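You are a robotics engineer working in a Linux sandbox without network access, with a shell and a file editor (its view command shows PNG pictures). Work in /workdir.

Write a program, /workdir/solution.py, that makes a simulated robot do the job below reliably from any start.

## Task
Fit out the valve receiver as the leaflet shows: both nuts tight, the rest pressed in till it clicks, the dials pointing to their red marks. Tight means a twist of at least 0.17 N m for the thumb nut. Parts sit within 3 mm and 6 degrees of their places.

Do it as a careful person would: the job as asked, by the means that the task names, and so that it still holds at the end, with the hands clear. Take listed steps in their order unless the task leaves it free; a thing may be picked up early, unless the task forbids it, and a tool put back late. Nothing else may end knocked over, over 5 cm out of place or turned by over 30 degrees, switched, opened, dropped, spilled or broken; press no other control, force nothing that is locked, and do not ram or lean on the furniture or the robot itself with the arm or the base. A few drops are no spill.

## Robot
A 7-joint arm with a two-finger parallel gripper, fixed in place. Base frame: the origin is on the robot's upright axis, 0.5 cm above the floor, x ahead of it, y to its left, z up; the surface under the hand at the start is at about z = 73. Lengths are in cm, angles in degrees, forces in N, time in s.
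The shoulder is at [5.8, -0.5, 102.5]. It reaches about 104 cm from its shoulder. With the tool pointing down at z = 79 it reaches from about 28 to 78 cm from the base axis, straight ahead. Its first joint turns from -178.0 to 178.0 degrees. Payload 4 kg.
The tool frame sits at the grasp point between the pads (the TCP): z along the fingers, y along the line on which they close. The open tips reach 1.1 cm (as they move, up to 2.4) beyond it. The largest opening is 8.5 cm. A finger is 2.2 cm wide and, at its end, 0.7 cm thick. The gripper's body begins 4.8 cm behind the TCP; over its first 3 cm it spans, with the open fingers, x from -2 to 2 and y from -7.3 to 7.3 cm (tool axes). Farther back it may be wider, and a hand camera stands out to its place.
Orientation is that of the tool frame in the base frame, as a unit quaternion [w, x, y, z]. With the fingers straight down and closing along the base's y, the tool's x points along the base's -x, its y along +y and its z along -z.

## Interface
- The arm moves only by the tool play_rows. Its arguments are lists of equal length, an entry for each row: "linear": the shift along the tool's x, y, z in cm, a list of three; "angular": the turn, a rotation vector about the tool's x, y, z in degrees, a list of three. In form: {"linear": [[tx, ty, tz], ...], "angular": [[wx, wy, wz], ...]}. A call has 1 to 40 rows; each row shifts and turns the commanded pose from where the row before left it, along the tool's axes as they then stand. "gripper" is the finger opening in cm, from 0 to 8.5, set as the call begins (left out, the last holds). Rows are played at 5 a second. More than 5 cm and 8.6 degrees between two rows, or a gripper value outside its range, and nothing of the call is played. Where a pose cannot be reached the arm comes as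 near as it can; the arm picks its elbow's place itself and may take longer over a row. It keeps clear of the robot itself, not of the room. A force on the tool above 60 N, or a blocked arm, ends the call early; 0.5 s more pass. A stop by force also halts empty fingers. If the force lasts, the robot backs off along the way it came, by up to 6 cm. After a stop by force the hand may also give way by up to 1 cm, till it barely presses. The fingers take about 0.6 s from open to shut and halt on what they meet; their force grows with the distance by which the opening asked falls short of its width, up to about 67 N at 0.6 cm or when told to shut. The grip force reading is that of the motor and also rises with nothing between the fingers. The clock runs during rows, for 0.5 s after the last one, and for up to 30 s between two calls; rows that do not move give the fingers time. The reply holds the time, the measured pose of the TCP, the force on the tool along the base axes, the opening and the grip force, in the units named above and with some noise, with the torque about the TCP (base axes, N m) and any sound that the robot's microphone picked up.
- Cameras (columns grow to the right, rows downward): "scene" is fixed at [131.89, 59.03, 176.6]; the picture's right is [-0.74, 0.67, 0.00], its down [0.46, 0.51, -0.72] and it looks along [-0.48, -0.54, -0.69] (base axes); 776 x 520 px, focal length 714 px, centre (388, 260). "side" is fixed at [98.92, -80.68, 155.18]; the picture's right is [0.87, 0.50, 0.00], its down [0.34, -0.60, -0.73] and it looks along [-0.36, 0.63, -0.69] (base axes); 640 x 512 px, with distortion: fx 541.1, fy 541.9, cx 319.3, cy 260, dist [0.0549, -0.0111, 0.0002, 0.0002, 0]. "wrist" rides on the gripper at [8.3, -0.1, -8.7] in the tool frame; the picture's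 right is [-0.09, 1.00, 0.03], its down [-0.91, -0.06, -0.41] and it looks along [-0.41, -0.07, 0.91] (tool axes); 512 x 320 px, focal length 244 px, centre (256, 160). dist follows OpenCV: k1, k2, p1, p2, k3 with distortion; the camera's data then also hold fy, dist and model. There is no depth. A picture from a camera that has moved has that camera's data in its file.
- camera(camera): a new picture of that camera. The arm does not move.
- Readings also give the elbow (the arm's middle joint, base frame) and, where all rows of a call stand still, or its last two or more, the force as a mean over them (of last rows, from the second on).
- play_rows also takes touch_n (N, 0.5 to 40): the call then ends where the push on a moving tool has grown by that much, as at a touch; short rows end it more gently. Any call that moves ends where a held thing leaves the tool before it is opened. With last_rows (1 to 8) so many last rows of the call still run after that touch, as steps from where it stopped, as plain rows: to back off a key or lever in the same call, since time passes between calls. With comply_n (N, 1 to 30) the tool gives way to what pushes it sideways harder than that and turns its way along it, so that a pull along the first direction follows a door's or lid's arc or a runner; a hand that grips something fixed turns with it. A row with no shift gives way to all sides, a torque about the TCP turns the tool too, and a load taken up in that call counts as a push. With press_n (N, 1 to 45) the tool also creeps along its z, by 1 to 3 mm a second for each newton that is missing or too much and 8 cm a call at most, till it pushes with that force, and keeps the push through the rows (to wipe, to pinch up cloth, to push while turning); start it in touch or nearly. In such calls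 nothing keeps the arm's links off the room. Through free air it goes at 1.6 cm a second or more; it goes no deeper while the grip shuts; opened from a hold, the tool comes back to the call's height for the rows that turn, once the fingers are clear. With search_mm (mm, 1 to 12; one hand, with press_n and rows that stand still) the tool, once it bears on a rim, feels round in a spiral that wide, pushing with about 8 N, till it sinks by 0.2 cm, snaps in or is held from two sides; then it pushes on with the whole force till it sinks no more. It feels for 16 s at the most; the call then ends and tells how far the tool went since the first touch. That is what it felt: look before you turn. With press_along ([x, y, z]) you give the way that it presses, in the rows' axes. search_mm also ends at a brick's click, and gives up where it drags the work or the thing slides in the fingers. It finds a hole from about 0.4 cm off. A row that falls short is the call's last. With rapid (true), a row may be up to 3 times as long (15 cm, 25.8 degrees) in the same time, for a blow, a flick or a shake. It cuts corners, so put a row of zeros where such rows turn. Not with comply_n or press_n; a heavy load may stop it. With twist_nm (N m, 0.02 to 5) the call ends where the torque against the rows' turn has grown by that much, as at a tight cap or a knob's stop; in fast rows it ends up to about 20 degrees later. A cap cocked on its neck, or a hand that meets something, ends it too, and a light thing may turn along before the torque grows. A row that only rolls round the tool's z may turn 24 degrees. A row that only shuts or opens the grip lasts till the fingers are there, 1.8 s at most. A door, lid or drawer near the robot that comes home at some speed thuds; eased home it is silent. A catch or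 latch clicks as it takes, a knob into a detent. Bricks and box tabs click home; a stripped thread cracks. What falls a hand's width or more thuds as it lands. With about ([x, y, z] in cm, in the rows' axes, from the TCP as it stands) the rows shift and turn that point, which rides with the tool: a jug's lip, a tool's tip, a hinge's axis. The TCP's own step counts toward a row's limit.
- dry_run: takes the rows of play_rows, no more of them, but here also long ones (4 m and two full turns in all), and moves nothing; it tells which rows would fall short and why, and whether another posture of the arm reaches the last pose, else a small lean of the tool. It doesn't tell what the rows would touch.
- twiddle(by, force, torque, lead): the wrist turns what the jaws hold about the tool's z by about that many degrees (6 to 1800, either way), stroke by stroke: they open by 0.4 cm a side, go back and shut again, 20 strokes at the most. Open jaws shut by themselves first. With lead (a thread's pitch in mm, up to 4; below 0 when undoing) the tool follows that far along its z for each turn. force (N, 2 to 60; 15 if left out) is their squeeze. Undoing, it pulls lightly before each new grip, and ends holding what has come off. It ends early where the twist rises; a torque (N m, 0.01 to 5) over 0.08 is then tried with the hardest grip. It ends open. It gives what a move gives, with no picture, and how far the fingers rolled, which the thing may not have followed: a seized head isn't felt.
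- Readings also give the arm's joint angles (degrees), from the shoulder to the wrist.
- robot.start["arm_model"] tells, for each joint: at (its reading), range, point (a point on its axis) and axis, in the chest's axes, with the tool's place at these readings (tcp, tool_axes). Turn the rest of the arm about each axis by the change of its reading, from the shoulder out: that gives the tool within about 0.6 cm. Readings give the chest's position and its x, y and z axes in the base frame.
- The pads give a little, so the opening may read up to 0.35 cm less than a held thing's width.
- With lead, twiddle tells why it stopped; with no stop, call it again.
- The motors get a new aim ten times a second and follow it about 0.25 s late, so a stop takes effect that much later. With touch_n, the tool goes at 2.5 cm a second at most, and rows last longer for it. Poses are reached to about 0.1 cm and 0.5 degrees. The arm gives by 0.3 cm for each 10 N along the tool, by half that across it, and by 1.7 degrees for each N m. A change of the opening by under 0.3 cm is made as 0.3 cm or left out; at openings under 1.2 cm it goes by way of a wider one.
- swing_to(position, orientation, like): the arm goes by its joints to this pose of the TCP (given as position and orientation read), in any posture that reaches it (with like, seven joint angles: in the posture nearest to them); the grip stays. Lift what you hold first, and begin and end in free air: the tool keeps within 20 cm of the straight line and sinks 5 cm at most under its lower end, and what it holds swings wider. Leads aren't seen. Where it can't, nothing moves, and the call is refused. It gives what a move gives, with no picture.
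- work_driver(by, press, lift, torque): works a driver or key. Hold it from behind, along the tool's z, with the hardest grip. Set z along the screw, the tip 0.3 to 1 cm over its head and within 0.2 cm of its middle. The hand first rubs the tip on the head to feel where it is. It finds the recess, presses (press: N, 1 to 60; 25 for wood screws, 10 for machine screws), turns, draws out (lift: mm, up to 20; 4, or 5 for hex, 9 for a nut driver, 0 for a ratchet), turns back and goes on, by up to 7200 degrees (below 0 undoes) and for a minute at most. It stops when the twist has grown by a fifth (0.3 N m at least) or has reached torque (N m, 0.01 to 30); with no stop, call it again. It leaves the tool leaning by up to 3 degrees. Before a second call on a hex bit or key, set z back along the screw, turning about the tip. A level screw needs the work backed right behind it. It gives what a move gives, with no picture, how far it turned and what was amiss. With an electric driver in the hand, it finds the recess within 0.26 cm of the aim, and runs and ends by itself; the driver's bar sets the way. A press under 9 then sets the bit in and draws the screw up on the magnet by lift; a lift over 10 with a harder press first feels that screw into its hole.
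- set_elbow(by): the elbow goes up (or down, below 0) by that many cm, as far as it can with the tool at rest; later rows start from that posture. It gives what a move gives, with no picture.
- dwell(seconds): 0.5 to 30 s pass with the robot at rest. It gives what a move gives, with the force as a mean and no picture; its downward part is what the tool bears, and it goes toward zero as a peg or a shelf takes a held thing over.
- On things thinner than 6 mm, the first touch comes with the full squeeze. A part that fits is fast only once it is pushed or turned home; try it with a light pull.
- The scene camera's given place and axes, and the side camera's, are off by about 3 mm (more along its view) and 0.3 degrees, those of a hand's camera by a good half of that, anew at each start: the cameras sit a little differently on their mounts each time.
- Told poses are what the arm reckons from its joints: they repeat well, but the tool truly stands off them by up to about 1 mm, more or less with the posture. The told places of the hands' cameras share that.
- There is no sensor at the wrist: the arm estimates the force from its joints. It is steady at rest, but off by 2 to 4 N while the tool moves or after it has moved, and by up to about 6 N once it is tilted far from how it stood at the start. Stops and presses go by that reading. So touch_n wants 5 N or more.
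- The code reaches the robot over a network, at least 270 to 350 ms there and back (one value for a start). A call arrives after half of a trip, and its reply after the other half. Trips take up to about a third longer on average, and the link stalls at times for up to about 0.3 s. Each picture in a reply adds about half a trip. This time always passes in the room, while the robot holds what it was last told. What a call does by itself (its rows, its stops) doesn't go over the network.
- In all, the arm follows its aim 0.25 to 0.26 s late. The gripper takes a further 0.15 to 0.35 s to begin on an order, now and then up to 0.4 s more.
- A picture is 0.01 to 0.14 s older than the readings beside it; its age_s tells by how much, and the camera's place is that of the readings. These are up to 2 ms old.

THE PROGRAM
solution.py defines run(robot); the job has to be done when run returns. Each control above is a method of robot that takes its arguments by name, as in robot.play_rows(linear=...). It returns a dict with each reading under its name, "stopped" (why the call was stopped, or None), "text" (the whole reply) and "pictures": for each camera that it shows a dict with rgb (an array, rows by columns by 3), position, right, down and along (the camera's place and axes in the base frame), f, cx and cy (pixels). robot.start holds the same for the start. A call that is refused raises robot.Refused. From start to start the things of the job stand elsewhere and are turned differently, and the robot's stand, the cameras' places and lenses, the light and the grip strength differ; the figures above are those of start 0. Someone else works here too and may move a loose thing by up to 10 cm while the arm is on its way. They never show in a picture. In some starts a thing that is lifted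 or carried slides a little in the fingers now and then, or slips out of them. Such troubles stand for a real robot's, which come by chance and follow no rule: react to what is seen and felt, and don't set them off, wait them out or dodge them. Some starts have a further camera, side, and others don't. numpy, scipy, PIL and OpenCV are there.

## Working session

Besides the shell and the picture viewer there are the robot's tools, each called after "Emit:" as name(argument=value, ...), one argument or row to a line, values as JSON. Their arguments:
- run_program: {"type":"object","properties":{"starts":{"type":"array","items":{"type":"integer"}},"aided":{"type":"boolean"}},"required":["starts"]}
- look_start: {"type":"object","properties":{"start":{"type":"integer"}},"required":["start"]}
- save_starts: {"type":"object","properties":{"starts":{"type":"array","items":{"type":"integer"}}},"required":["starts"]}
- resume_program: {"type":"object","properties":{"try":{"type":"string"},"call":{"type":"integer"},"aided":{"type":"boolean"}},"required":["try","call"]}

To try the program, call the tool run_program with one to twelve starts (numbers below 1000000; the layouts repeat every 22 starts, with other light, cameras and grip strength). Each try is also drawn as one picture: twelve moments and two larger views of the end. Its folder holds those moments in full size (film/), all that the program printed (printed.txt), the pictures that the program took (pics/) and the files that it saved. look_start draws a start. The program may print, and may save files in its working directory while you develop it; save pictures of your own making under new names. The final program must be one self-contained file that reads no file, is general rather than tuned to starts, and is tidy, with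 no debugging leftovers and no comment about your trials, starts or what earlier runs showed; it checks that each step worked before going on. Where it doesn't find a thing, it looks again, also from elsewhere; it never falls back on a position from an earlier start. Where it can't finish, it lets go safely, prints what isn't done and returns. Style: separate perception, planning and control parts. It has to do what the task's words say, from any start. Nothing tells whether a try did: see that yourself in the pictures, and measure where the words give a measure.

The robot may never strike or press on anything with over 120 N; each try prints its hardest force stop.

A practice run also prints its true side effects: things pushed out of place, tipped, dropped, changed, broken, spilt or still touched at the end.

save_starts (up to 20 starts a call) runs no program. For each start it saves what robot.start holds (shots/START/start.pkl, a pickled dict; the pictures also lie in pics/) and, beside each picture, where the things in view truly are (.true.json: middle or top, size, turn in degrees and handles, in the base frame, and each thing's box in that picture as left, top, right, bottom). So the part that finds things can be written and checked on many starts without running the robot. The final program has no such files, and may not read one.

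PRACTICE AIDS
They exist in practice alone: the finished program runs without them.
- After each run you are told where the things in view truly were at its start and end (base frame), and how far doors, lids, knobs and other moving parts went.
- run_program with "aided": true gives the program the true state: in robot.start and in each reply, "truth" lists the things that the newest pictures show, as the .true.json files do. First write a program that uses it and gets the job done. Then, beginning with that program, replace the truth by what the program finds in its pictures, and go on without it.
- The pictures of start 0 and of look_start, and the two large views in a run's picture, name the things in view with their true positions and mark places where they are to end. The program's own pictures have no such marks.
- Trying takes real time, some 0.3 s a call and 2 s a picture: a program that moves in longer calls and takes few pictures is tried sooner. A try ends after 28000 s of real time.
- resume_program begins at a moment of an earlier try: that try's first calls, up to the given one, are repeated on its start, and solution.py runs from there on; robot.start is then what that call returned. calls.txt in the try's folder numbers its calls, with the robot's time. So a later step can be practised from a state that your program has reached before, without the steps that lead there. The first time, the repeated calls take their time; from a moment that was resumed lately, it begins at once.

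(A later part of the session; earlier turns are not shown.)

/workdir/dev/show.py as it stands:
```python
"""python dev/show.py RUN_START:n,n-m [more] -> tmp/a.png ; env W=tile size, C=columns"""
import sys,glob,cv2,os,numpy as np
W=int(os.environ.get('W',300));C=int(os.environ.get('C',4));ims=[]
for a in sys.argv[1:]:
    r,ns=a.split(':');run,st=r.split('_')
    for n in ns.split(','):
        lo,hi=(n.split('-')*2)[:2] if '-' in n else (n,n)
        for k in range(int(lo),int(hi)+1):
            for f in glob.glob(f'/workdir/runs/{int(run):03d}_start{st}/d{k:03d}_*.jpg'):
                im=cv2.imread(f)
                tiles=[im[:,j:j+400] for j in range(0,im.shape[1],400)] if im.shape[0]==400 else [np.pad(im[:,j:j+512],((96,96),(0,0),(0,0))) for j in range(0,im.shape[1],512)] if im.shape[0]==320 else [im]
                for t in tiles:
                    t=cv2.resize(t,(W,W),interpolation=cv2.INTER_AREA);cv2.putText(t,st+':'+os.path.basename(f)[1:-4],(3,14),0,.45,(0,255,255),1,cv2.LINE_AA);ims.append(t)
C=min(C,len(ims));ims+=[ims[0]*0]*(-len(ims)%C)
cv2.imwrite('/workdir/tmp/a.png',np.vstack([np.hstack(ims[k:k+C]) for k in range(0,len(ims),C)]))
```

Emit:
run_program(
  starts=[5,8,10,11,12,17,18,19,20,43,16,0],
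  aided=true,
)

```text
start 5: the program ran to its end; ended at 2271 s after 994 calls; force stops 0; side effects: none; picture: runs/018_start5/film.png
truly, at the start (base frame, cm): receiver cabinet middle [61.6, -32.4, 77.9], turned 15.0 degrees; iron transformer middle [55.0, -0.1, 76.4], turned 74.0 degrees; red valve middle [63.0, -57.1, 76.0], turned 7.0 degrees; gold valve middle [46.1, -52.2, 78.6], turned -91.0 degrees; silver valve middle [51.2, -46.3, 75.9], turned 137.0 degrees; green tuning coil middle [52.1, -57.9, 78.0], turned 84.0 degrees; orange tuning coil middle [55.0, -53.2, 75.1], turned -155.0 degrees; plug-in condenser middle [39.7, -60.7, 74.8], turned -60.0 degrees; plug-in condenser middle [71.4, -50.4, 74.3], turned 77.0 degrees; tuning dial middle [65.4, -10.1, 75.4], turned -65.0 degrees; tuning dial middle [63.1, 2.5, 75.4], turned 37.0 degrees; pilot light middle [58.6, -65.2, 74.4], turned -45.0 degrees; thumb nut middle [58.7, -11.0, 75.3], turned 18.0 degrees; thumb nut middle [58.5, -7.0, 75.3], turned 20.0 degrees; loudspeaker horn middle [50.5, -7.3, 79.8], turned 174.0 degrees; receiver leaflet middle [32.2, -27.9, 86.9], turned 84.0 degrees
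truly, at the end (base frame, cm): receiver cabinet middle [62.1, -31.8, 77.9], turned 10.0 degrees; iron transformer middle [73.2, -29.8, 81.6], turned -170.0 degrees; red valve middle [56.3, -28.1, 83.8], turned -170.0 degrees; gold valve middle [61.3, -27.2, 83.8], turned -80.0 degrees; silver valve middle [66.3, -26.3, 83.8], turned 10.0 degrees; green tuning coil middle [50.5, -28.2, 83.3], turned 10.0 degrees; orange tuning coil middle [51.1, -31.9, 82.7], turned 11.0 degrees; plug-in condenser middle [64.6, -30.8, 81.5], turned 10.0 degrees; plug-in condenser middle [59.5, -31.7, 81.5], turned 10.0 degrees; tuning dial middle [64.5, -35.5, 80.9], turned 11.0 degrees; tuning dial middle [58.1, -36.7, 80.9], turned 9.0 degrees; pilot light middle [69.5, -34.6, 81.6], turned -106.0 degrees; thumb nut middle [74.0, -34.4, 80.9], turned -18.0 degrees; thumb nut middle [72.3, -25.2, 80.9], turned -129.0 degrees; loudspeaker horn middle [51.9, -38.4, 85.3], turned 10.0 degrees; receiver leaflet middle [32.4, -27.7, 86.9], turned 84.0 degrees

start 8: the program ran to its end; ended at 4200 s after 1853 calls; force stops 0; side effects: none; picture: runs/018_start8/film.png
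truly, at the start (base frame, cm): receiver cabinet middle [67.6, 12.3, 78.6], turned 88.0 degrees; iron transformer middle [58.7, 42.4, 77.0], turned -83.0 degrees; red valve middle [52.1, -22.9, 76.1], turned -72.0 degrees; gold valve middle [50.7, -12.7, 75.9], turned 146.0 degrees; silver valve middle [75.3, -16.7, 76.5], turned 54.0 degrees; green tuning coil middle [65.4, -19.1, 78.8], turned 91.0 degrees; orange tuning coil middle [77.6, -23.9, 75.4], turned 95.0 degrees; plug-in condenser middle [65.7, -13.7, 75.6], turned 99.0 degrees; plug-in condenser middle [60.3, -10.5, 75.6], turned 148.0 degrees; tuning dial middle [71.5, 32.5, 76.0], turned -118.0 degrees; tuning dial middle [70.7, 45.0, 76.0], turned -170.0 degrees; pilot light middle [68.1, -20.5, 75.7], turned -133.0 degrees; thumb nut middle [54.1, 18.2, 75.8], turned 80.0 degrees; thumb nut middle [46.9, 41.1, 75.0], turned -8.0 degrees; loudspeaker horn middle [57.0, 33.8, 80.6], turned -179.0 degrees; receiver leaflet middle [42.1, 11.5, 87.4], turned 91.0 degrees
truly, at the end (base frame, cm): receiver cabinet middle [68.2, 12.5, 78.6], turned 89.0 degrees; iron transformer middle [68.4, 24.3, 82.5], turned -91.0 degrees; red valve middle [63.2, 7.1, 84.9], turned -91.0 degrees; gold valve middle [63.3, 12.5, 84.9], turned 179.0 degrees; silver valve middle [63.3, 18.0, 84.9], turned -91.0 degrees; green tuning coil middle [62.1, 1.1, 84.3], turned -90.0 degrees; orange tuning coil middle [66.1, 1.0, 83.7], turned -91.0 degrees; plug-in condenser middle [67.6, 15.2, 82.4], turned 89.0 degrees; plug-in condenser middle [67.6, 9.7, 82.4], turned 89.0 degrees; tuning dial middle [72.6, 14.2, 81.8], turned 89.0 degrees; tuning dial middle [72.5, 7.3, 81.8], turned 90.0 degrees; pilot light middle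 [72.6, 19.5, 82.5], turned -131.0 degrees; thumb nut middle [73.3, 24.3, 81.7], turned 53.0 degrees; thumb nut middle [63.4, 24.4, 81.7], turned -110.0 degrees; loudspeaker horn middle [52.7, 31.8, 79.5], turned -90.0 degrees; teal project board middle [65.0, 12.0, 76.6], turned 91.0 degrees
CAPPED 13

start 10: the program ran to its end; ended at 2431 s after 1080 calls; force stops 0; side effects: none; picture: runs/018_start10/film.png
truly, at the start (base frame, cm): receiver cabinet middle [60.3, -6.0, 78.5], turned 93.0 degrees; iron transformer middle [42.7, 24.6, 76.9], turned -79.0 degrees; red valve middle [59.9, -44.1, 75.8], turned -61.0 degrees; gold valve middle [52.4, -43.2, 76.1], turned 33.0 degrees; silver valve middle [48.9, -36.7, 76.3], turned -116.0 degrees; green tuning coil middle [59.8, -36.7, 78.6], turned 96.0 degrees; orange tuning coil middle [59.5, -23.4, 76.5], turned -20.0 degrees; plug-in condenser middle [70.3, -41.5, 74.8], turned -83.0 degrees; plug-in condenser middle [70.4, -38.3, 75.6], turned 2.0 degrees; tuning dial middle [65.8, 14.1, 76.0], turned -166.0 degrees; tuning dial middle [56.2, 26.4, 76.0], turned -177.0 degrees; pilot light middle [57.8, -30.3, 75.6], turned -102.0 degrees; thumb nut middle [48.4, 0.6, 75.8], turned 24.0 degrees; thumb nut middle [60.2, 31.2, 75.0], turned -21.0 degrees; loudspeaker horn middle [48.0, 13.8, 80.4], turned -174.0 degrees; receiver leaflet middle [34.4, -8.9, 87.4], turned 96.0 degrees
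truly, at the end (base frame, cm): receiver cabinet middle [60.4, -6.0, 78.5], turned 93.0 degrees; iron transformer middle [59.9, 5.5, 82.3], turned 92.0 degrees; red valve middle [55.9, -11.5, 84.6], turned -177.0 degrees; gold valve middle [55.6, -6.2, 84.5], turned 3.0 degrees; silver valve middle [55.3, -1.0, 84.6], turned 93.0 degrees; green tuning coil middle [55.1, -17.4, 84.0], turned -87.0 degrees; orange tuning coil middle [59.0, -17.2, 83.4], turned -87.0 degrees; plug-in condenser middle [59.7, -3.4, 82.2], turned 94.0 degrees; plug-in condenser middle [59.9, -8.7, 82.2], turned 92.0 degrees; tuning dial middle [64.8, -10.8, 81.5], turned 93.0 degrees; tuning dial middle [64.5, -4.1, 81.5], turned 92.0 degrees; pilot light middle [64.3, 1.1, 82.3], turned -72.0 degrees; thumb nut middle [64.6, 5.7, 81.5], turned 114.0 degrees; thumb nut middle [55.1, 5.3, 81.5], turned 123.0 degrees; loudspeaker horn middle [65.7, -17.3, 86.1], turned 93.0 degrees; teal project board middle [56.8, -6.8, 76.5], turned 95.0 degrees

start 11: the program ran to its end; ended at 2196 s after 970 calls; force stops 0; side effects: none; picture: runs/018_start11/film.png
truly, at the start (base frame, cm): receiver cabinet middle [67.4, -3.0, 77.7], turned -12.0 degrees; iron transformer middle [55.1, 30.9, 76.1], turned 78.0 degrees; red valve middle [47.7, -44.4, 74.9], turned 132.0 degrees; gold valve middle [66.2, -31.4, 75.6], turned -55.0 degrees; silver valve middle [53.5, -22.0, 75.7], turned -35.0 degrees; green tuning coil middle [55.7, -33.5, 77.9], turned 86.0 degrees; orange tuning coil middle [44.9, -30.8, 74.8], turned 175.0 degrees; plug-in condenser middle [59.4, -32.0, 74.8], turned 155.0 degrees; plug-in condenser middle [67.8, -39.4, 74.6], turned -11.0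 degrees; tuning dial middle [70.0, 18.0, 75.1], turned 156.0 degrees; tuning dial middle [66.4, 27.3, 75.1], turned 136.0 degrees; pilot light middle [62.4, -24.1, 74.8], turned 102.0 degrees; thumb nut middle [63.8, 10.6, 75.0], turned -39.0 degrees; thumb nut middle [64.4, 31.9, 75.0], turned 69.0 degrees; loudspeaker horn middle [59.4, 18.8, 77.3], turned -100.0 degrees; receiver leaflet middle [35.4, -0.6, 86.5], turned 86.0 degrees
truly, at the end (base frame, cm): receiver cabinet middle [67.9, -2.7, 77.7], turned -11.0 degrees; iron transformer middle [79.6, -5.0, 81.7], turned -11.0 degrees; red valve middle [63.5, 3.3, 84.1], turned 79.0 degrees; gold valve middle [68.9, 2.2, 84.1], turned 79.0 degrees; silver valve middle [74.3, 1.2, 84.1], turned -101.0 degrees; green tuning coil middle [57.7, 5.4, 83.5], turned -11.0 degrees; orange tuning coil middle [57.0, 1.5, 82.9], turned 169.0 degrees; plug-in condenser middle [65.3, -1.5, 81.6], turned -12.0 degrees; plug-in condenser middle [70.8, -2.6, 81.6], turned 169.0 degrees; tuning dial middle [68.8, -7.3, 80.9], turned -12.0 degrees; tuning dial middle [62.0, -6.0, 80.9], turned -11.0 degrees; pilot light middle [74.1, -8.3, 81.7], turned -103.0 degrees; thumb nut middle [80.6, -0.1, 80.9], turned 43.0 degrees; thumb nut middle [78.7, -9.8, 80.9], turned 10.0 degrees; loudspeaker horn middle [55.3, -5.3, 85.7], turned -10.0 degrees; receiver leaflet middle [35.4, -0.6, 86.5], turned 86.0 degrees

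start 12: the program ran to its end; ended at 2178 s after 979 calls; force stops 0; side effects: none; picture: runs/018_start12/film.png
truly, at the start (base frame, cm): receiver cabinet middle [60.5, 3.4, 77.8], turned 1.0 degrees; iron transformer middle [54.4, 32.9, 76.4], turned 91.0 degrees; red valve middle [49.4, -26.0, 75.9], turned -66.0 degrees; gold valve middle [38.3, -30.5, 75.2], turned -22.0 degrees; silver valve middle [79.4, -23.2, 75.2], turned 4.0 degrees; green tuning coil middle [58.1, -27.4, 78.0], turned 91.0 degrees; orange tuning coil middle [66.0, -34.9, 74.4], turned -158.0 degrees; plug-in condenser middle [69.3, -30.6, 75.0], turned 93.0 degrees; plug-in condenser middle [56.2, -35.0, 74.3], turned -50.0 degrees; tuning dial middle [69.8, 21.0, 75.1], turned 18.0 degrees; tuning dial middle [65.2, 33.0, 75.4], turned 86.0 degrees; pilot light middle [54.4, -27.4, 75.1], turned -54.0 degrees; thumb nut middle [60.4, 15.4, 75.3], turned -8.0 degrees; thumb nut middle [33.4, 30.0, 74.5], turned 95.0 degrees; loudspeaker horn middle [50.2, 22.4, 77.6], turned 4.0 degrees; receiver leaflet middle [35.0, 1.4, 86.9], turned 91.0 degrees
truly, at the end (base frame, cm): receiver cabinet middle [60.9, 3.4, 77.8], turned 0.0 degrees; iron transformer middle [72.0, 3.3, 81.5], turned -180.0 degrees; red valve middle [55.7, 8.0, 83.7], turned -180.0 degrees; gold valve middle [60.8, 8.1, 83.8], turned -180.0 degrees; silver valve middle [66.1, 8.0, 83.8], turned 90.0 degrees; green tuning coil middle [50.1, 8.9, 83.2], turned 0.0 degrees; orange tuning coil middle [50.1, 5.2, 82.7], turned -180.0 degrees; plug-in condenser middle [63.5, 4.0, 81.5], turned 0.0 degrees; plug-in condenser middle [58.3, 3.9, 81.5], turned 0.0 degrees; tuning dial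 middle [62.6, -0.7, 80.8], turned 0.0 degrees; tuning dial middle [56.1, -0.7, 80.8], turned 1.0 degrees; pilot light middle [67.6, -0.7, 81.6], turned -133.0 degrees; thumb nut middle [72.0, -1.2, 80.8], turned -120.0 degrees; thumb nut middle [72.0, 8.1, 80.8], turned -170.0 degrees; loudspeaker horn middle [49.8, -1.3, 85.2], turned 0.0 degrees; receiver leaflet middle [35.0, 1.4, 86.9], turned 91.0 degrees

start 17: the program ran to its end; ended at 4202 s after 1863 calls; force stops 0; side effects: none; picture: runs/018_start17/film.png
truly, at the start (base frame, cm): receiver cabinet middle [65.2, -23.4, 78.6], turned -173.0 degrees; iron transformer middle [48.0, 13.0, 77.1], turned 65.0 degrees; red valve middle [43.8, -56.9, 75.9], turned -175.0 degrees; gold valve middle [45.6, -43.8, 79.3], turned -95.0 degrees; silver valve middle [39.8, -44.9, 76.3], turned 87.0 degrees; green tuning coil middle [51.6, -49.3, 78.7], turned 85.0 degrees; orange tuning coil middle [39.2, -55.4, 75.1], turned -111.0 degrees; plug-in condenser middle [62.3, -51.3, 75.8], turned 178.0 degrees; plug-in condenser middle [56.5, -41.9, 75.8], turned 97.0 degrees; tuning dial middle [68.2, -8.3, 75.8], turned 56.0 degrees; tuning dial middle [62.3, 15.3, 75.4], turned -142.0 degrees; pilot light middle [58.2, -57.0, 75.1], turned -55.0 degrees; thumb nut middle [60.3, -9.5, 76.0], turned -95.0 degrees; thumb nut middle [58.6, 1.3, 76.0], turned -29.0 degrees; loudspeaker horn middle [49.5, 0.7, 80.5], turned 175.0 degrees; receiver leaflet middle [31.8, -18.2, 87.7], turned 85.0 degrees
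truly, at the end (base frame, cm): receiver cabinet middle [67.4, -24.7, 78.5], turned -178.0 degrees; iron transformer middle [56.5, -25.0, 82.6], turned 2.0 degrees; red valve middle [43.8, -56.9, 75.9], turned -175.0 degrees; gold valve middle [45.7, -43.9, 79.3], turned -95.0 degrees; silver valve middle [39.8, -44.9, 76.3], turned 85.0 degrees; green tuning coil middle [51.7, -49.4, 78.7], turned 85.0 degrees; orange tuning coil middle [39.2, -55.4, 75.1], turned -111.0 degrees; plug-in condenser middle [58.0, -7.9, 76.8], turned -77.0 degrees; plug-in condenser middle [58.3, -40.8, 76.4], turned 172.0 degrees; tuning dial middle [68.3, -8.4, 75.8], turned 57.0 degrees; tuning dial middle [62.3, 15.3, 75.4], turned -142.0 degrees; pilot light middle [58.2, -57.0, 75.1], turned -55.0 degrees; thumb nut middle [56.4, -20.4, 81.9], turned 104.0 degrees; thumb nut middle [56.6, -29.6, 81.9], turned -96.0 degrees; loudspeaker horn middle [49.6, 0.6, 80.5], turned 175.0 degrees
CAPPED 3

start 18: the program ran to its end; ended at 2172 s after 966 calls; force stops 0; side effects: none; picture: runs/018_start18/film.png
truly, at the start (base frame, cm): receiver cabinet middle [65.4, -6.9, 78.4], turned 154.0 degrees; iron transformer middle [50.4, 19.1, 76.8], turned 104.0 degrees; red valve middle [47.5, -38.8, 76.3], turned -153.0 degrees; gold valve middle [68.0, -36.0, 76.3], turned 15.0 degrees; silver valve middle [50.7, -30.8, 79.1], turned 93.0 degrees; green tuning coil middle [59.7, -40.1, 78.4], turned -76.0 degrees; orange tuning coil middle [60.9, -31.5, 75.4], turned -178.0 degrees; plug-in condenser middle [49.3, -48.4, 75.1], turned 74.0 degrees; plug-in condenser middle [64.1, -48.0, 75.0], turned 85.0 degrees; tuning dial middle [63.7, 13.0,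 75.8], turned 143.0 degrees; tuning dial middle [62.0, 19.4, 75.8], turned 85.0 degrees; pilot light middle [66.5, -31.8, 75.4], turned 152.0 degrees; thumb nut middle [55.4, 11.1, 75.6], turned 5.0 degrees; thumb nut middle [62.3, 26.3, 74.8], turned 102.0 degrees; loudspeaker horn middle [48.4, 10.3, 80.4], turned -177.0 degrees; purple t-shirt middle [43.8, 36.8, 77.3], its own corners (two of the hem, then the upper outer ends) [[51.4, 37.5, 74.1], [44.7, 36.8, 74.1], [39.6, 46.1, 74.0], [50.6, 29.1, 74.0]], the middle of its top edge [33.9, 38.4, 74.3], 21% lying open
truly, at the end (base frame, cm): receiver cabinet middle [65.6, -6.8, 78.4], turned 152.0 degrees; iron transformer middle [55.2, -1.3, 82.3], turned -27.0 degrees; red valve middle [68.2, -13.7, 84.7], turned -118.0 degrees; gold valve middle [63.3, -11.2, 84.7], turned -118.0 degrees; silver valve middle [58.5, -8.7, 84.7], turned -28.0 degrees; green tuning coil middle [73.1, -17.4, 84.1], turned -27.0 degrees; orange tuning coil middle [74.9, -13.9, 83.5], turned 154.0 degrees; plug-in condenser middle [67.8, -8.6, 82.2], turned 152.0 degrees; plug-in condenser middle [62.9, -6.1, 82.2], turned 153.0 degrees; tuning dial middle [72.2, -5.4, 81.5], turned 152.0 degrees; tuning dial middle [66.1, -2.2, 81.5], turned 153.0 degrees; pilot light middle [61.3, 0.3, 82.3], turned 92.0 degrees; thumb nut middle [57.4, 3.1, 81.5], turned -27.0 degrees; thumb nut middle [52.8, -5.7, 81.5], turned -17.0 degrees; loudspeaker horn middle [78.4, -7.9, 86.3], turned 154.0 degrees; teal project board middle [56.7, -11.3, 76.4], turned 93.0 degrees

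start 19: the program ran to its end; ended at 2214 s after 953 calls; force stops 1, the hardest at 60 N; side effects: none; picture: runs/018_start19/film.png
truly, at the start (base frame, cm): receiver cabinet middle [67.5, -7.3, 78.7], turned -87.0 degrees; iron transformer middle [55.5, 21.9, 77.1], turned 94.0 degrees; red valve middle [39.6, -47.3, 75.9], turned -114.0 degrees; gold valve middle [42.2, -34.6, 75.9], turned -108.0 degrees; silver valve middle [72.1, -32.7, 76.2], turned 108.0 degrees; green tuning coil middle [58.2, -38.8, 78.9], turned 90.0 degrees; orange tuning coil middle [58.7, -45.6, 75.4], turned -154.0 degrees; plug-in condenser middle [57.5, -24.9, 75.8], turned 169.0 degrees; plug-in condenser middle [71.5, -43.5, 75.0], turned 62.0 degrees; tuning dial middle [70.8, 12.6, 75.9], turned -67.0 degrees; tuning dial middle [62.1, 15.6, 76.2], turned -64.0 degrees; pilot light middle [65.5, -36.6, 75.8], turned -94.0 degrees; thumb nut middle [48.7, -1.4, 76.0], turned -111.0 degrees; thumb nut middle [60.5, 33.9, 75.2], turned 104.0 degrees; loudspeaker horn middle [51.2, 13.4, 80.7], turned 180.0 degrees; receiver leaflet middle [35.6, -8.2, 87.6], turned 90.0 degrees
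truly, at the end (base frame, cm): receiver cabinet middle [67.7, -7.3, 78.7], turned -88.0 degrees; iron transformer middle [68.1, -18.9, 82.6], turned 93.0 degrees; red valve middle [72.3, -1.9, 84.9], turned 92.0 degrees; gold valve middle [72.5, -7.1, 84.9], turned -88.0 degrees; silver valve middle [72.9, -12.4, 84.9], turned -178.0 degrees; green tuning coil middle [73.0, 4.2, 84.3], turned 92.0 degrees; orange tuning coil middle [69.2, 4.0, 83.7], turned 92.0 degrees; plug-in condenser middle [68.4, -10.0, 82.5], turned 92.0 degrees; plug-in condenser middle [68.1, -4.6, 82.5], turned 92.0 degrees; tuning dial middle [63.5, -9.2, 81.8], turned -87.0 degrees; tuning dial middle [63.2, -2.5, 81.8], turned -86.0 degrees; pilot light middle [63.7, -14.5, 82.6], turned -93.0 degrees; thumb nut middle [63.3, -19.2, 81.8], turned -39.0 degrees; thumb nut middle [73.0, -18.8, 81.8], turned -54.0 degrees; loudspeaker horn middle [62.3, 4.1, 86.4], turned -88.0 degrees; teal project board middle [58.2, -8.2, 76.7], turned 90.0 degrees

start 20: the program ran to its end; ended at 2263 s after 983 calls; force stops 0; side effects: none; picture: runs/018_start20/film.png
truly, at the start (base frame, cm): receiver cabinet middle [77.8, 4.1, 77.1], turned 114.0 degrees; iron transformer middle [57.4, 40.1, 75.9], turned -80.0 degrees; red valve middle [42.1, -16.7, 74.7], turned 176.0 degrees; gold valve middle [71.2, -24.6, 75.2], turned -58.0 degrees; silver valve middle [49.0, -9.1, 75.5], turned 111.0 degrees; green tuning coil middle [57.6, -17.5, 77.4], turned 76.0 degrees; orange tuning coil middle [45.9, -23.1, 74.3], turned -94.0 degrees; plug-in condenser middle [72.7, -16.9, 73.8], turned 5.0 degrees; plug-in condenser middle [55.8, -10.7, 74.5], turned -111.0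 degrees; tuning dial middle [68.1, 30.0, 74.9], turned 130.0 degrees; tuning dial middle [65.1, 50.6, 74.2], turned -122.0 degrees; pilot light middle [64.3, -27.1, 73.8], turned 30.0 degrees; thumb nut middle [58.9, 34.3, 74.7], turned -30.0 degrees; thumb nut middle [43.6, 44.3, 74.0], turned -155.0 degrees; loudspeaker horn middle [52.8, 31.4, 79.4], turned 179.0 degrees; receiver leaflet middle [36.5, 11.1, 86.4], turned 90.0 degrees
truly, at the end (base frame, cm): receiver cabinet middle [79.1, 4.4, 77.1], turned 117.0 degrees; iron transformer middle [73.9, 14.6, 81.1], turned 117.0 degrees; red valve middle [77.5, -2.5, 83.3], turned 27.0 degrees; gold valve middle [75.1, 2.3, 83.4], turned -153.0 degrees; silver valve middle [72.6, 6.9, 83.4], turned 117.0 degrees; green tuning coil middle [79.2, -8.1, 82.6], turned 117.0 degrees; orange tuning coil middle [82.6, -6.4, 82.0], turned 117.0 degrees; plug-in condenser middle [77.5, 6.5, 80.9], turned 117.0 degrees; plug-in condenser middle [79.9, 1.8, 80.8], turned 118.0 degrees; tuning dial middle [82.1, 7.8, 80.1], turned 118.0 degrees; tuning dial middle [85.2, 1.9, 80.0], turned 116.0 degrees; pilot light middle [79.8, 12.4, 81.0], turned -179.0 degrees; thumb nut middle [78.2, 16.8, 80.2], turned 24.0 degrees; thumb nut middle [69.7, 12.4, 80.5], turned -127.0 degrees; loudspeaker horn middle [88.8, -3.6, 84.4], turned 118.0 degrees; teal project board middle [59.5, 10.1, 75.5], turned 89.0 degrees

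start 43: the program ran to its end; ended at 2209 s after 970 calls; force stops 0; side effects: none; picture: runs/018_start43/film.png
truly, at the start (base frame, cm): receiver cabinet middle [55.9, 32.6, 78.5], turned 131.0 degrees; iron transformer middle [26.8, 48.0, 76.9], turned 149.0 degrees; red valve middle [83.4, 25.9, 75.7], turned 164.0 degrees; gold valve middle [79.7, 0.3, 75.7], turned -40.0 degrees; silver valve middle [72.4, 14.7, 76.5], turned 19.0 degrees; green tuning coil middle [72.5, 4.6, 78.5], turned -65.0 degrees; orange tuning coil middle [69.5, -7.3, 75.2], turned -147.0 degrees; plug-in condenser middle [73.7, -2.7, 75.1], turned 164.0 degrees; plug-in condenser middle [81.7, 14.2, 75.6], turned 140.0 degrees; tuning dial middle [46.4, 51.6, 76.0], turned -43.0 degrees; tuning dial middle [31.8, 58.8, 75.6], turned -42.0 degrees; pilot light middle [41.6, 30.7, 75.6], turned -165.0 degrees; thumb nut middle [43.1, 45.6, 75.8], turned 102.0 degrees; thumb nut middle [33.2, 54.4, 75.8], turned -89.0 degrees; loudspeaker horn middle [35.0, 41.2, 80.5], turned -139.0 degrees; purple t-shirt middle [14.8, 59.5, 77.5], its own corners (two of the hem, then the upper outer ends) [[20.3, 64.7, 74.3], [15.5, 60.0, 74.2], [5.8, 64.2, 74.2], [24.9, 57.5, 74.2]], the middle of its top edge [6.0, 54.7, 74.4], 21% lying open
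truly, at the end (base frame, cm): receiver cabinet middle [56.1, 32.8, 78.5], turned 130.0 degrees; iron transformer middle [48.6, 41.6, 82.4], turned -50.0 degrees; red valve middle [55.8, 25.6, 84.7], turned 130.0 degrees; gold valve middle [52.5, 29.6, 84.7], turned 130.0 degrees; silver valve middle [49.0, 33.6, 84.7], turned 130.0 degrees; green tuning coil middle [59.0, 20.3, 84.1], turned -50.0 degrees; orange tuning coil middle [62.0, 22.9, 83.6], turned 131.0 degrees; plug-in condenser middle [53.9, 34.5, 82.3], turned 130.0 degrees; plug-in condenser middle [57.5, 30.3, 82.3], turned 131.0 degrees; tuning dial middle [62.7, 31.7, 81.6], turned 131.0 degrees; tuning dial middle [58.3, 36.9, 81.6], turned 131.0 degrees; pilot light middle [54.8, 40.9, 82.4], turned -96.0 degrees; thumb nut middle [44.8, 38.5, 81.6], turned -17.0 degrees; thumb nut middle [52.2, 44.8, 81.6], turned 26.0 degrees; loudspeaker horn middle [67.4, 27.0, 86.3], turned 131.0 degrees; teal project board middle [54.6, 29.5, 76.5], turned 131.0 degrees

start 16: the program ran to its end; ended at 2420 s after 1023 calls; force stops 0; side effects: none; picture: runs/018_start16/film.png
truly, at the start (base frame, cm): receiver cabinet middle [72.1, -13.6, 76.9], turned 163.0 degrees; iron transformer middle [58.3, 15.3, 75.5], turned -99.0 degrees; red valve middle [54.6, -32.7, 75.1], turned 16.0 degrees; gold valve middle [50.2, -37.2, 77.7], turned -99.0 degrees; silver valve middle [51.9, -49.5, 74.5], turned 86.0 degrees; green tuning coil middle [56.3, -42.7, 77.2], turned 86.0 degrees; orange tuning coil middle [61.9, -45.0, 76.6], turned -132.0 degrees; plug-in condenser middle [44.7, -38.9, 73.7], turned -95.0 degrees; plug-in condenser middle [68.0, -31.7, 74.2], turned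 -73.0 degrees; tuning dial middle [68.0, 2.2, 74.6], turned 57.0 degrees; tuning dial middle [67.8, 23.8, 73.9], turned 117.0 degrees; pilot light middle [61.3, -37.8, 74.3], turned 150.0 degrees; thumb nut middle [58.4, 2.5, 74.4], turned 130.0 degrees; thumb nut middle [61.1, 8.0, 74.4], turned 1.0 degrees; loudspeaker horn middle [53.3, 7.4, 78.9], turned 176.0 degrees; receiver leaflet middle [35.9, -11.7, 86.1], turned 86.0 degrees
truly, at the end (base frame, cm): receiver cabinet middle [73.7, -14.4, 76.8], turned 162.0 degrees; iron transformer middle [63.3, -10.9, 81.0], turned -19.0 degrees; red valve middle [77.3, -20.4, 82.6], turned -18.0 degrees; gold valve middle [72.5, -18.8, 82.8], turned 72.0 degrees; silver valve middle [67.6, -17.3, 83.0], turned 162.0 degrees; green tuning coil middle [82.4, -23.0, 81.9], turned 162.0 degrees; orange tuning coil middle [83.5, -19.5, 81.3], turned 161.0 degrees; plug-in condenser middle [76.1, -15.7, 80.4], turned 162.0 degrees; plug-in condenser middle [71.2, -14.1, 80.6], turned 162.0 degrees; tuning dial middle [73.5, -10.0, 79.8], turned 161.0 degrees; tuning dial middle [79.6, -12.0, 79.6], turned 161.0 degrees; pilot light middle [68.8, -8.4, 80.8], turned 154.0 degrees; thumb nut middle [61.8, -15.3, 80.3], turned 86.0 degrees; thumb nut middle [64.7, -6.5, 80.2], turned 72.0 degrees; loudspeaker horn middle [86.0, -13.5, 83.8], turned 162.0 degrees; teal project board middle [58.4, -13.7, 75.2], turned 86.0 degrees

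start 0: the program ran to its end; ended at 3870 s after 1720 calls; force stops 0; side effects: none; picture: runs/018_start0/film.png
truly, at the start (base frame, cm): receiver cabinet middle [72.7, -12.7, 77.3], turned -1.0 degrees; iron transformer middle [42.3, 13.1, 75.6], turned 83.0 degrees; red valve middle [45.2, -52.6, 74.9], turned -170.0 degrees; gold valve middle [73.3, -47.4, 74.6], turned -169.0 degrees; silver valve middle [45.3, -31.8, 75.4], turned 172.0 degrees; green tuning coil middle [56.8, -45.0, 77.6], turned 90.0 degrees; orange tuning coil middle [58.9, -31.3, 74.5], turned 77.0 degrees; plug-in condenser middle [60.0, -48.1, 74.5], turned -62.0 degrees; plug-in condenser middle [46.7, -44.7, 74.5], turned 156.0 degrees; tuning dial middle [63.9, -0.8, 74.9], turned -63.0 degrees; tuning dial middle [64.2, 21.4, 74.9], turned -78.0 degrees; pilot light middle [45.9, -37.2, 74.5], turned 14.0 degrees; thumb nut middle [54.3, -2.2, 74.7], turned 46.0 degrees; thumb nut middle [58.4, 12.4, 74.7], turned 175.0 degrees; loudspeaker horn middle [53.9, 5.8, 77.0], turned 79.0 degrees; purple t-shirt middle [46.3, 34.7, 76.4], its own corners (two of the hem, then the upper outer ends) [[53.8, 35.0, 73.2], [47.1, 34.6, 73.1], [42.5, 44.1, 73.1], [52.7, 26.6, 73.1]], the middle of its top edge [36.5, 36.8, 73.3], 21% lying open
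truly, at the end (base frame, cm): receiver cabinet middle [74.2, -12.6, 77.2], turned -3.0 degrees; iron transformer middle [86.2, -13.2, 80.7], turned 178.0 degrees; red valve middle [69.3, -7.5, 83.7], turned 177.0 degrees; gold valve middle [74.7, -7.6, 83.5], turned -93.0 degrees; silver valve middle [80.1, -8.0, 83.3], turned -3.0 degrees; green tuning coil middle [63.3, -6.2, 83.3], turned 178.0 degrees; orange tuning coil middle [63.1, -10.1, 82.8], turned -3.0 degrees; plug-in condenser middle [71.6, -11.9, 81.2], turned -3.0 degrees; plug-in condenser middle [50.6, -20.0, 74.5], turned 41.0 degrees; tuning dial middle [75.9, -17.0, 80.3], turned -3.0 degrees; tuning dial middle [69.0, -16.7, 80.6], turned -2.0 degrees; pilot light middle [81.2, -17.3, 80.9], turned -159.0 degrees; thumb nut middle [85.9, -18.1, 79.9], turned 122.0 degrees; thumb nut middle [86.4, -8.2, 79.9], turned 162.0 degrees; loudspeaker horn middle [62.5, -17.0, 85.5], turned -3.0 degrees; teal project board middle [56.6, -13.9, 75.5], turned 90.0 degrees
The condenser is not done: no clear way for the arm.
```

```bash
cd /workdir; python dev/brief.py 18_17 | cut -c1-260 | head -50
```

```text
Traceback (most recent call last):
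  File "/workdir/dev/brief.py", line 17, in <module>
    if not l.startswith(' .') and '_stuck' not in l: flush()
                                                     ~~~~~^^
  File "/workdir/dev/brief.py", line 9, in flush
    out[-1]+=f' P{len(pokes)}'+(f'(h{h(pokes[0])} {pokes[-1][5:pokes[-1].index("]")+1]})' if len(pokes)>1 else '')+';'
                                     ~^^^^^^^^^^
  File "/workdir/dev/brief.py", line 8, in <lambda>
    h=lambda l:re.search(r' h (\S+)',l)[1]
               ~~~~~~~~~~~~~~~~~~~~~~~~^^^
TypeError: 'NoneType' object is not subscriptable
```

```bash
cd /workdir && sed -i "s/h=lambda l:re.search(r' h (\\\\S+)',l)\[1\]/h=lambda l:re.findall(r'-?\\\\d+\\\\.?\\\\d*',l)[5]/" dev/brief.py && python dev/brief.py 18_17 | cut -c1-330 | head -42
```

```text
transformer#1 c46 t60: d002 q0.84; direct 0.6/12; S0.6/11; P1; CAB(-0.2 -0.0 -0.6 -0.0 s0.34); no[-0.16 0.13 1.77]; L0.1; TROUBLE it did not go home;
transformer#2 c77 t161: d008 q1.06; direct 0.0/0; S0.0/0; P1; no[0.06 -0.03 0.17]; d014
transformer#3 c104 t209: d015 q0.72; !in seat [0.07 -0.09 0.11];
thumb nut#1 c109 t218: d016 q0.64; direct 0.2/0; S0.3/3; P1; no[-0.01 -0.03 0.36]; d022
thumb nut#2 c137 t289: d023 q0.55; !in seat [-0.06 0.06 0.38]; stroke 2.1 165/1; NUT 16x sum 2001 last [(5, 0.38), (4, 0.58), (4, 0.69)]; CAB(-0.2 0.3 -0.1 -2.0 s0.37); d024
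thumb nut#1 c239 t535: CAB(0.1 0.1 -0.0 0.0 s0.21); d025 q0.71; direct 0.2/0; S0.2/3; P1; no[0.04 0.06 0.39]; d031
thumb nut#2 c267 t591: d032 q0.60; !in seat [0. -0.02 0.45]; stroke 2.1 165/1; NUT 15x sum 2001 last [(5, 0.44), (7, 0.64), (11, 0.59)]; CAB(0.1 0.2 -0.1 -1.6 s0.36); d033
condenser#1 c368 t824: d034 q0.61; relay 5.6/14; L1.0;
condenser#2 c391 t887: d037 q0.71; direct 2.7/55; S2.0/36; REFUSED; CAB(0.0 0.0 0.0 0.1 s0.28); P1; CAB(1.0 -0.1 -0.1 0.6 s0.2); no[-0.98 0.44 0.01]; L0.7; TROUBLE it did not go home;
condenser#3 c434 t999: d043 q0.70; direct 2.7/45; S2.1/46; SLID; CAB(0.8 -0.4 -0.1 -0.1 s0.38); S1.7/37; P14(h0.05 [0.19 -0.16 0.]); L0.3;
condenser#1 c514 t1230: d050 q0.50; direct 2.9/45; S2.4/45; CAB(0.0 -0.0 -0.0 0.1 s0.24); P1; CAB(0.0 0.0 -0.0 0.1 s0.23); no[-0.04 0.15 0.21]; L0.4; TROUBLE it did not go home;
condenser#2 c555 t1338: d056 q0.71; direct 2.9/45; TROUBLE it has moved;
condenser#3 c569 t1374: d058 q0.59; d059 q0.65; relay 5.8/14; L0.1;
condenser#4 c600 t1456: d062 q0.63; relay 5.6/0; L0.0;
condenser#5 c623 t1508: d065 q0.64; direct 3.8/35; S3.5/56; REFUSED; CAB(0.0 -0.0 0.0 -0.1 s0.17); !cabinet lost; S3.5/53; CAB(0.1 0.3 0.2 -0.2 s0.19); !cabinet lost; L0.3;
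condenser#6 c664 t1616: d072 q0.91; direct 3.8/49; S3.0/42; CAB(0.1 0.3 0.2 -0.2 s0.29); CAB(-0.0 -0.0 -0.0 0.2 s0.22); P2(h-0.01 [0.06 -0.17 0.]); CAB(0.8 -0.1 -0.2 0.4 s0.16); no[-0.93 0.45 -0.01]; L1.0; REFUSED; TROUBLE it did not go home;
condenser#4 c714 t1731: d079 q0.67; direct 2.9/45; S2.4/44; TROUBLE it slipped out of the fingers;
condenser#5 c733 t1777: d082s lost; d083s lost; !aim failed True; d084s lost; TROUBLE it is nowhere to be seen;
condenser#7 c822 t1927: d085 q0.65; direct 3.8/25; S3.5/62; REFUSED; SLID; CAB(1.1 -0.3 -0.2 -0.2 s0.39); S2.2/35; P1; SLID; no[-1.01 -0.57 -2.24]; L1.1; CAB(0.2 -0.4 0.3 0.7 s0.45); P1; TROUBLE it did not go home;
condenser#8 c872 t2063: d094 q0.72; d095 q0.73; relay 6.0/12; L0.0;
condenser#9 c905 t2153: d098 q0.64; direct 3.9/25; S3.4/61; SLID; CAB(0.1 0.3 -0.2 -0.9 s0.44); S3.2/40; P1; no[-0.56 0.21 0.01]; L0.5; L0.2; TROUBLE it did not go home;
condenser#8 c954 t2275: d105s lost; d106s lost; !aim failed True; d107s lost; TROUBLE it is nowhere to be seen;
condenser#10 c1051 t2438: d108 q0.53; direct 3.7/25; S3.5/60; SLID; S4.3/33; P1; no[-0.86 0.33 -0.05]; L0.3; TROUBLE it did not go home;
condenser#11 c1094 t2554: d115 q0.52; direct 3.7/25; S3.5/62; REFUSED; TROUBLE it slipped out of the fingers;
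condenser#12 c1115 t2618: d118s q0.63; d119 q0.74; direct 3.9/5; TROUBLE the fingers did not get hold of it;
condenser#11 c1136 t2664: d121s lost; d122s lost; d123s lost; TROUBLE it is nowhere to be seen;
condenser#13 c1236 t2859: d124 q0.73; relay 3.0/28; L0.6;
condenser#14 c1259 t2919: d127 q0.63; direct 4.1/25; S3.6/65; CAB(0.1 0.1 0.1 0.1 s0.24); CAB(-0.0 0.1 -0.0 -0.1 s0.23); P5(h0.03 [-0.49 -0.01 0.]); CAB(0.0 0.6 -0.1 -11.2 s0.33); no[-0.78 0.22 0.22]; L0.2; REFUSED; WANTED; TROUBLE it did not go home;
condenser#15 c1311 t3054: d134s q0.67; CAB(0.5 -0.1 0.1 10.0 s0.37); d135 q0.68; relay 6.5/11; L0.5;
condenser#14 c1338 t3119: d138s lost; d139s lost; !aim failed True; d140s lost; TROUBLE it is nowhere to be seen;
condenser#16 c1436 t3281: d141 q0.57; direct 4.0/25; S3.6/65; SLID; S5.7/37; P1; no[-0.44 0.32 -0.06]; L0.3; REFUSED; TROUBLE it did not go home;
condenser#17 c1482 t3407: d148 q0.93; direct 5.7/12; S5.3/76; REFUSED; TROUBLE it slipped out of the fingers;
condenser#18 c1504 t3472: d151s q0.81; d152 q0.70; direct 3.2/20; S3.0/69; SLID; S6.1/34; SLID; L0.4; P1;
condenser#17 c1546 t3578: d159s lost; d160s q0.42; d161 lost; d162s lost; d163s lost; d164s lost; TROUBLE it is nowhere to be seen;
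condenser#19 c1690 t3857: d165s lost; d166s lost; d167s lost; TROUBLE it is nowhere to be seen;
condenser#20 c1787 t4051: d168s lost; d169s lost;
```

```bash
cd /workdir && W=300 C=5 python dev/show.py 18_17:38-42,44-49,52-55 && awk '/d040_/{f=1} f{print; n++} n>24{exit}' runs/018_start17/log.txt | cut -c1-230
```

```text
d040_seat_condenser q 0.16 true-est [-0.08  0.09 -0.15] tilt 1/0 yaw 5.0/5
   . 416 947.6 play_ {'n': 3, 'd': [0.78, 0.05, 0.9]} p [67.37, -22.01, 86.02] F [-1.2, -1.6, -0.4] T [0.13, -0.03, 0.14] g 2.6 81.5 q [-4, 53, -1, 69, 43, 61, 75] 
hold q 0.12 [-0.12 -0.01 -0.08] [ 0.12  0.98 -0.06] other 0.16 [-0.02 -0.03 -0.23] [-3.77  5.66 -4.45] 
cabinet [0.01 0.03 0.  ] [-0.07 -0.09  0.1 ] support 0.28 share 0.73
d041_seat_condenser q 0.12 true-est [-0.06  0.02 -0.08] tilt 1/1 yaw 4.0/4
   . 418 950.2 play_ {'n': 2, 'd': [0.36, 0.05, 0.4]} p [67.44, -21.92, 85.56] F [-1.5, -0.9, -0.8] T [-0.1, -0.07, 0.08] g 2.6 81.1 q [-4, 53, -1, 69, 42, 60, 75] 
   . 419 953.5 play_ {'n': 14, 'd': [0.88, -0.03, 1.28], 'touch_n': 11} p [67.46, -21.94, 85.19] F [-1.1, -0.6, -1.3] T [-0.21, -0.13, -0.01] g 2.6 81.1 q [-4, 54, 0, 70, 43, 59, 74] {'stopped': 'stopped in row 12: the force on th
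   . 420 958.0 play_ {'n': 18, 'd': [0.04, -0.1, -0.03], 'press_n': 14} p [67.53, -22.0, 84.3] F [-2.0, -1.91, 13.1] T [-0.37, 0.09, 0.1] g 2.6 81.8 q [-3, 54, 0, 70, 44, 58, 72] 
poke [0. 0. 0.] [ 0.01  0.05 -0.03] [ 0.11  0.12 -0.9 ] elev 24
pressed 12 [0. 0. 0.] [-0.61 -0.23  0.15] [-0.9  -1.31 14.4 ] lead [-0.1   0.04 -0.   -0.   -0.   -0.  ]
   . 421 960.0 play_ {'n': 6, 'd': [0.02, -0.04, -0.01], 'press_n': 20} p [67.64, -22.04, 84.26] F [-2.87, -0.66, 19.94] T [-0.27, 0.31, 0.13] g 2.6 81.9 q [-3, 55, 0, 70, 44, 58, 72] 
pressed 20 [ 0.12 -0.06 -0.03] [-0.76 -0.39  0.2 ] [-1.77 -0.06 21.24] lead [-0.15  0.06 -0.   -0.   -0.   -0.  ]
   . 422 962.1 play_ {'n': 6, 'd': [0.09, -0.28, -0.07], 'press_n': 30} p [67.66, -22.06, 84.22] F [-2.54, -1.05, 29.38] T [-0.45, 0.27, 0.12] g 2.6 81.4 q [-4, 55, 0, 70, 44, 58, 73] 
pressed 30 [ 0.12 -0.06 -0.09] [-0.43 -0.04  0.18] [-1.44 -0.45 30.68] lead [-0.44  0.15 -0.    1.13  0.58  0.  ]
   . 423 964.2 play_ {'n': 6, 'd': [0.11, -0.33, -0.08], 'press_n': 40} p [67.66, -22.07, 84.22] F [0.59, -1.68, 39.2] T [-0.6, 0.42, 0.13] g 2.6 80.8 q [-4, 55, 0, 70, 44, 58, 73] 
pressed 40 [ 0.13 -0.06 -0.1 ] [-0.17 -0.29  0.18] [ 1.69 -1.08 40.5 ] lead [-0.78  0.26 -0.    2.09  0.83  0.  ]
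   . 424 966.7 play_ {'n': 6, 'd': [0.07, -0.21, -0.05], 'press_n': 45} p [67.62, -22.04, 84.34] F [2.49, -2.58, 44.1] T [-0.1, 0.07, -0.05] g 2.6 81.8 q [-4, 55, 0, 69, 43, 59, 74] {'stopped': 'stopped in row 6: the arm was block
pressed 45 [ 0.07 -0.01  0.01] [0.1  0.11 0.05] [ 3.59 -1.98 45.4 ] lead [-1.    0.33 -0.    2.54  1.26  0.  ]
pressed 45 [ 0.07 -0.01  0.01] [0.1  0.11 0.05] [ 3.59 -1.98 45.4 ] lead [-1.    0.33 -0.    2.54  1.26  0.  ]
   . 425 969.0 play_ {'n': 7, 'd': [0.19, -0.0, 0.26]} p [67.67, -22.07, 84.31] F [-4.85, -0.69, 5.85] T [-0.11, 0.03, 0.08] g 2.6 82.0 q [-4, 55, 0, 69, 43, 59, 74] {'stops so far': 1}
pressed 55 [ 0.13 -0.06 -0.01] [-0.1  -0.06  0.1 ] [-3.75 -0.09  7.15] lead [-1.    0.33 -0.    2.54  1.26  0.  ]
   . 426 971.0 play_ {'n': 6, 'd': [-0.3, 0.9, 0.22], 'press_n': 3} p [68.35, -22.17, 84.22] F [-7.04, 1.42, 3.53] T [0.13, 0.38, 0.1] g 2.6 81.7 q [-3, 56, 1, 68, 44, 59, 72] {'stops so far': 1}
NO CLICK [ 0.8  -0.29 -0.03] [-1.95 -0.55 -0.19]
eased [-0.93  0.39 -0.01] [  0.93  -3.59 179.6 ]
hold q 0.08 [ 0.02 -0.01  0.01] [ 0.2  -0.45 -0.23] other 0.08 [ 0.03  0.01 -0.01] [ 0.13 -0.13 -0.22] 
```

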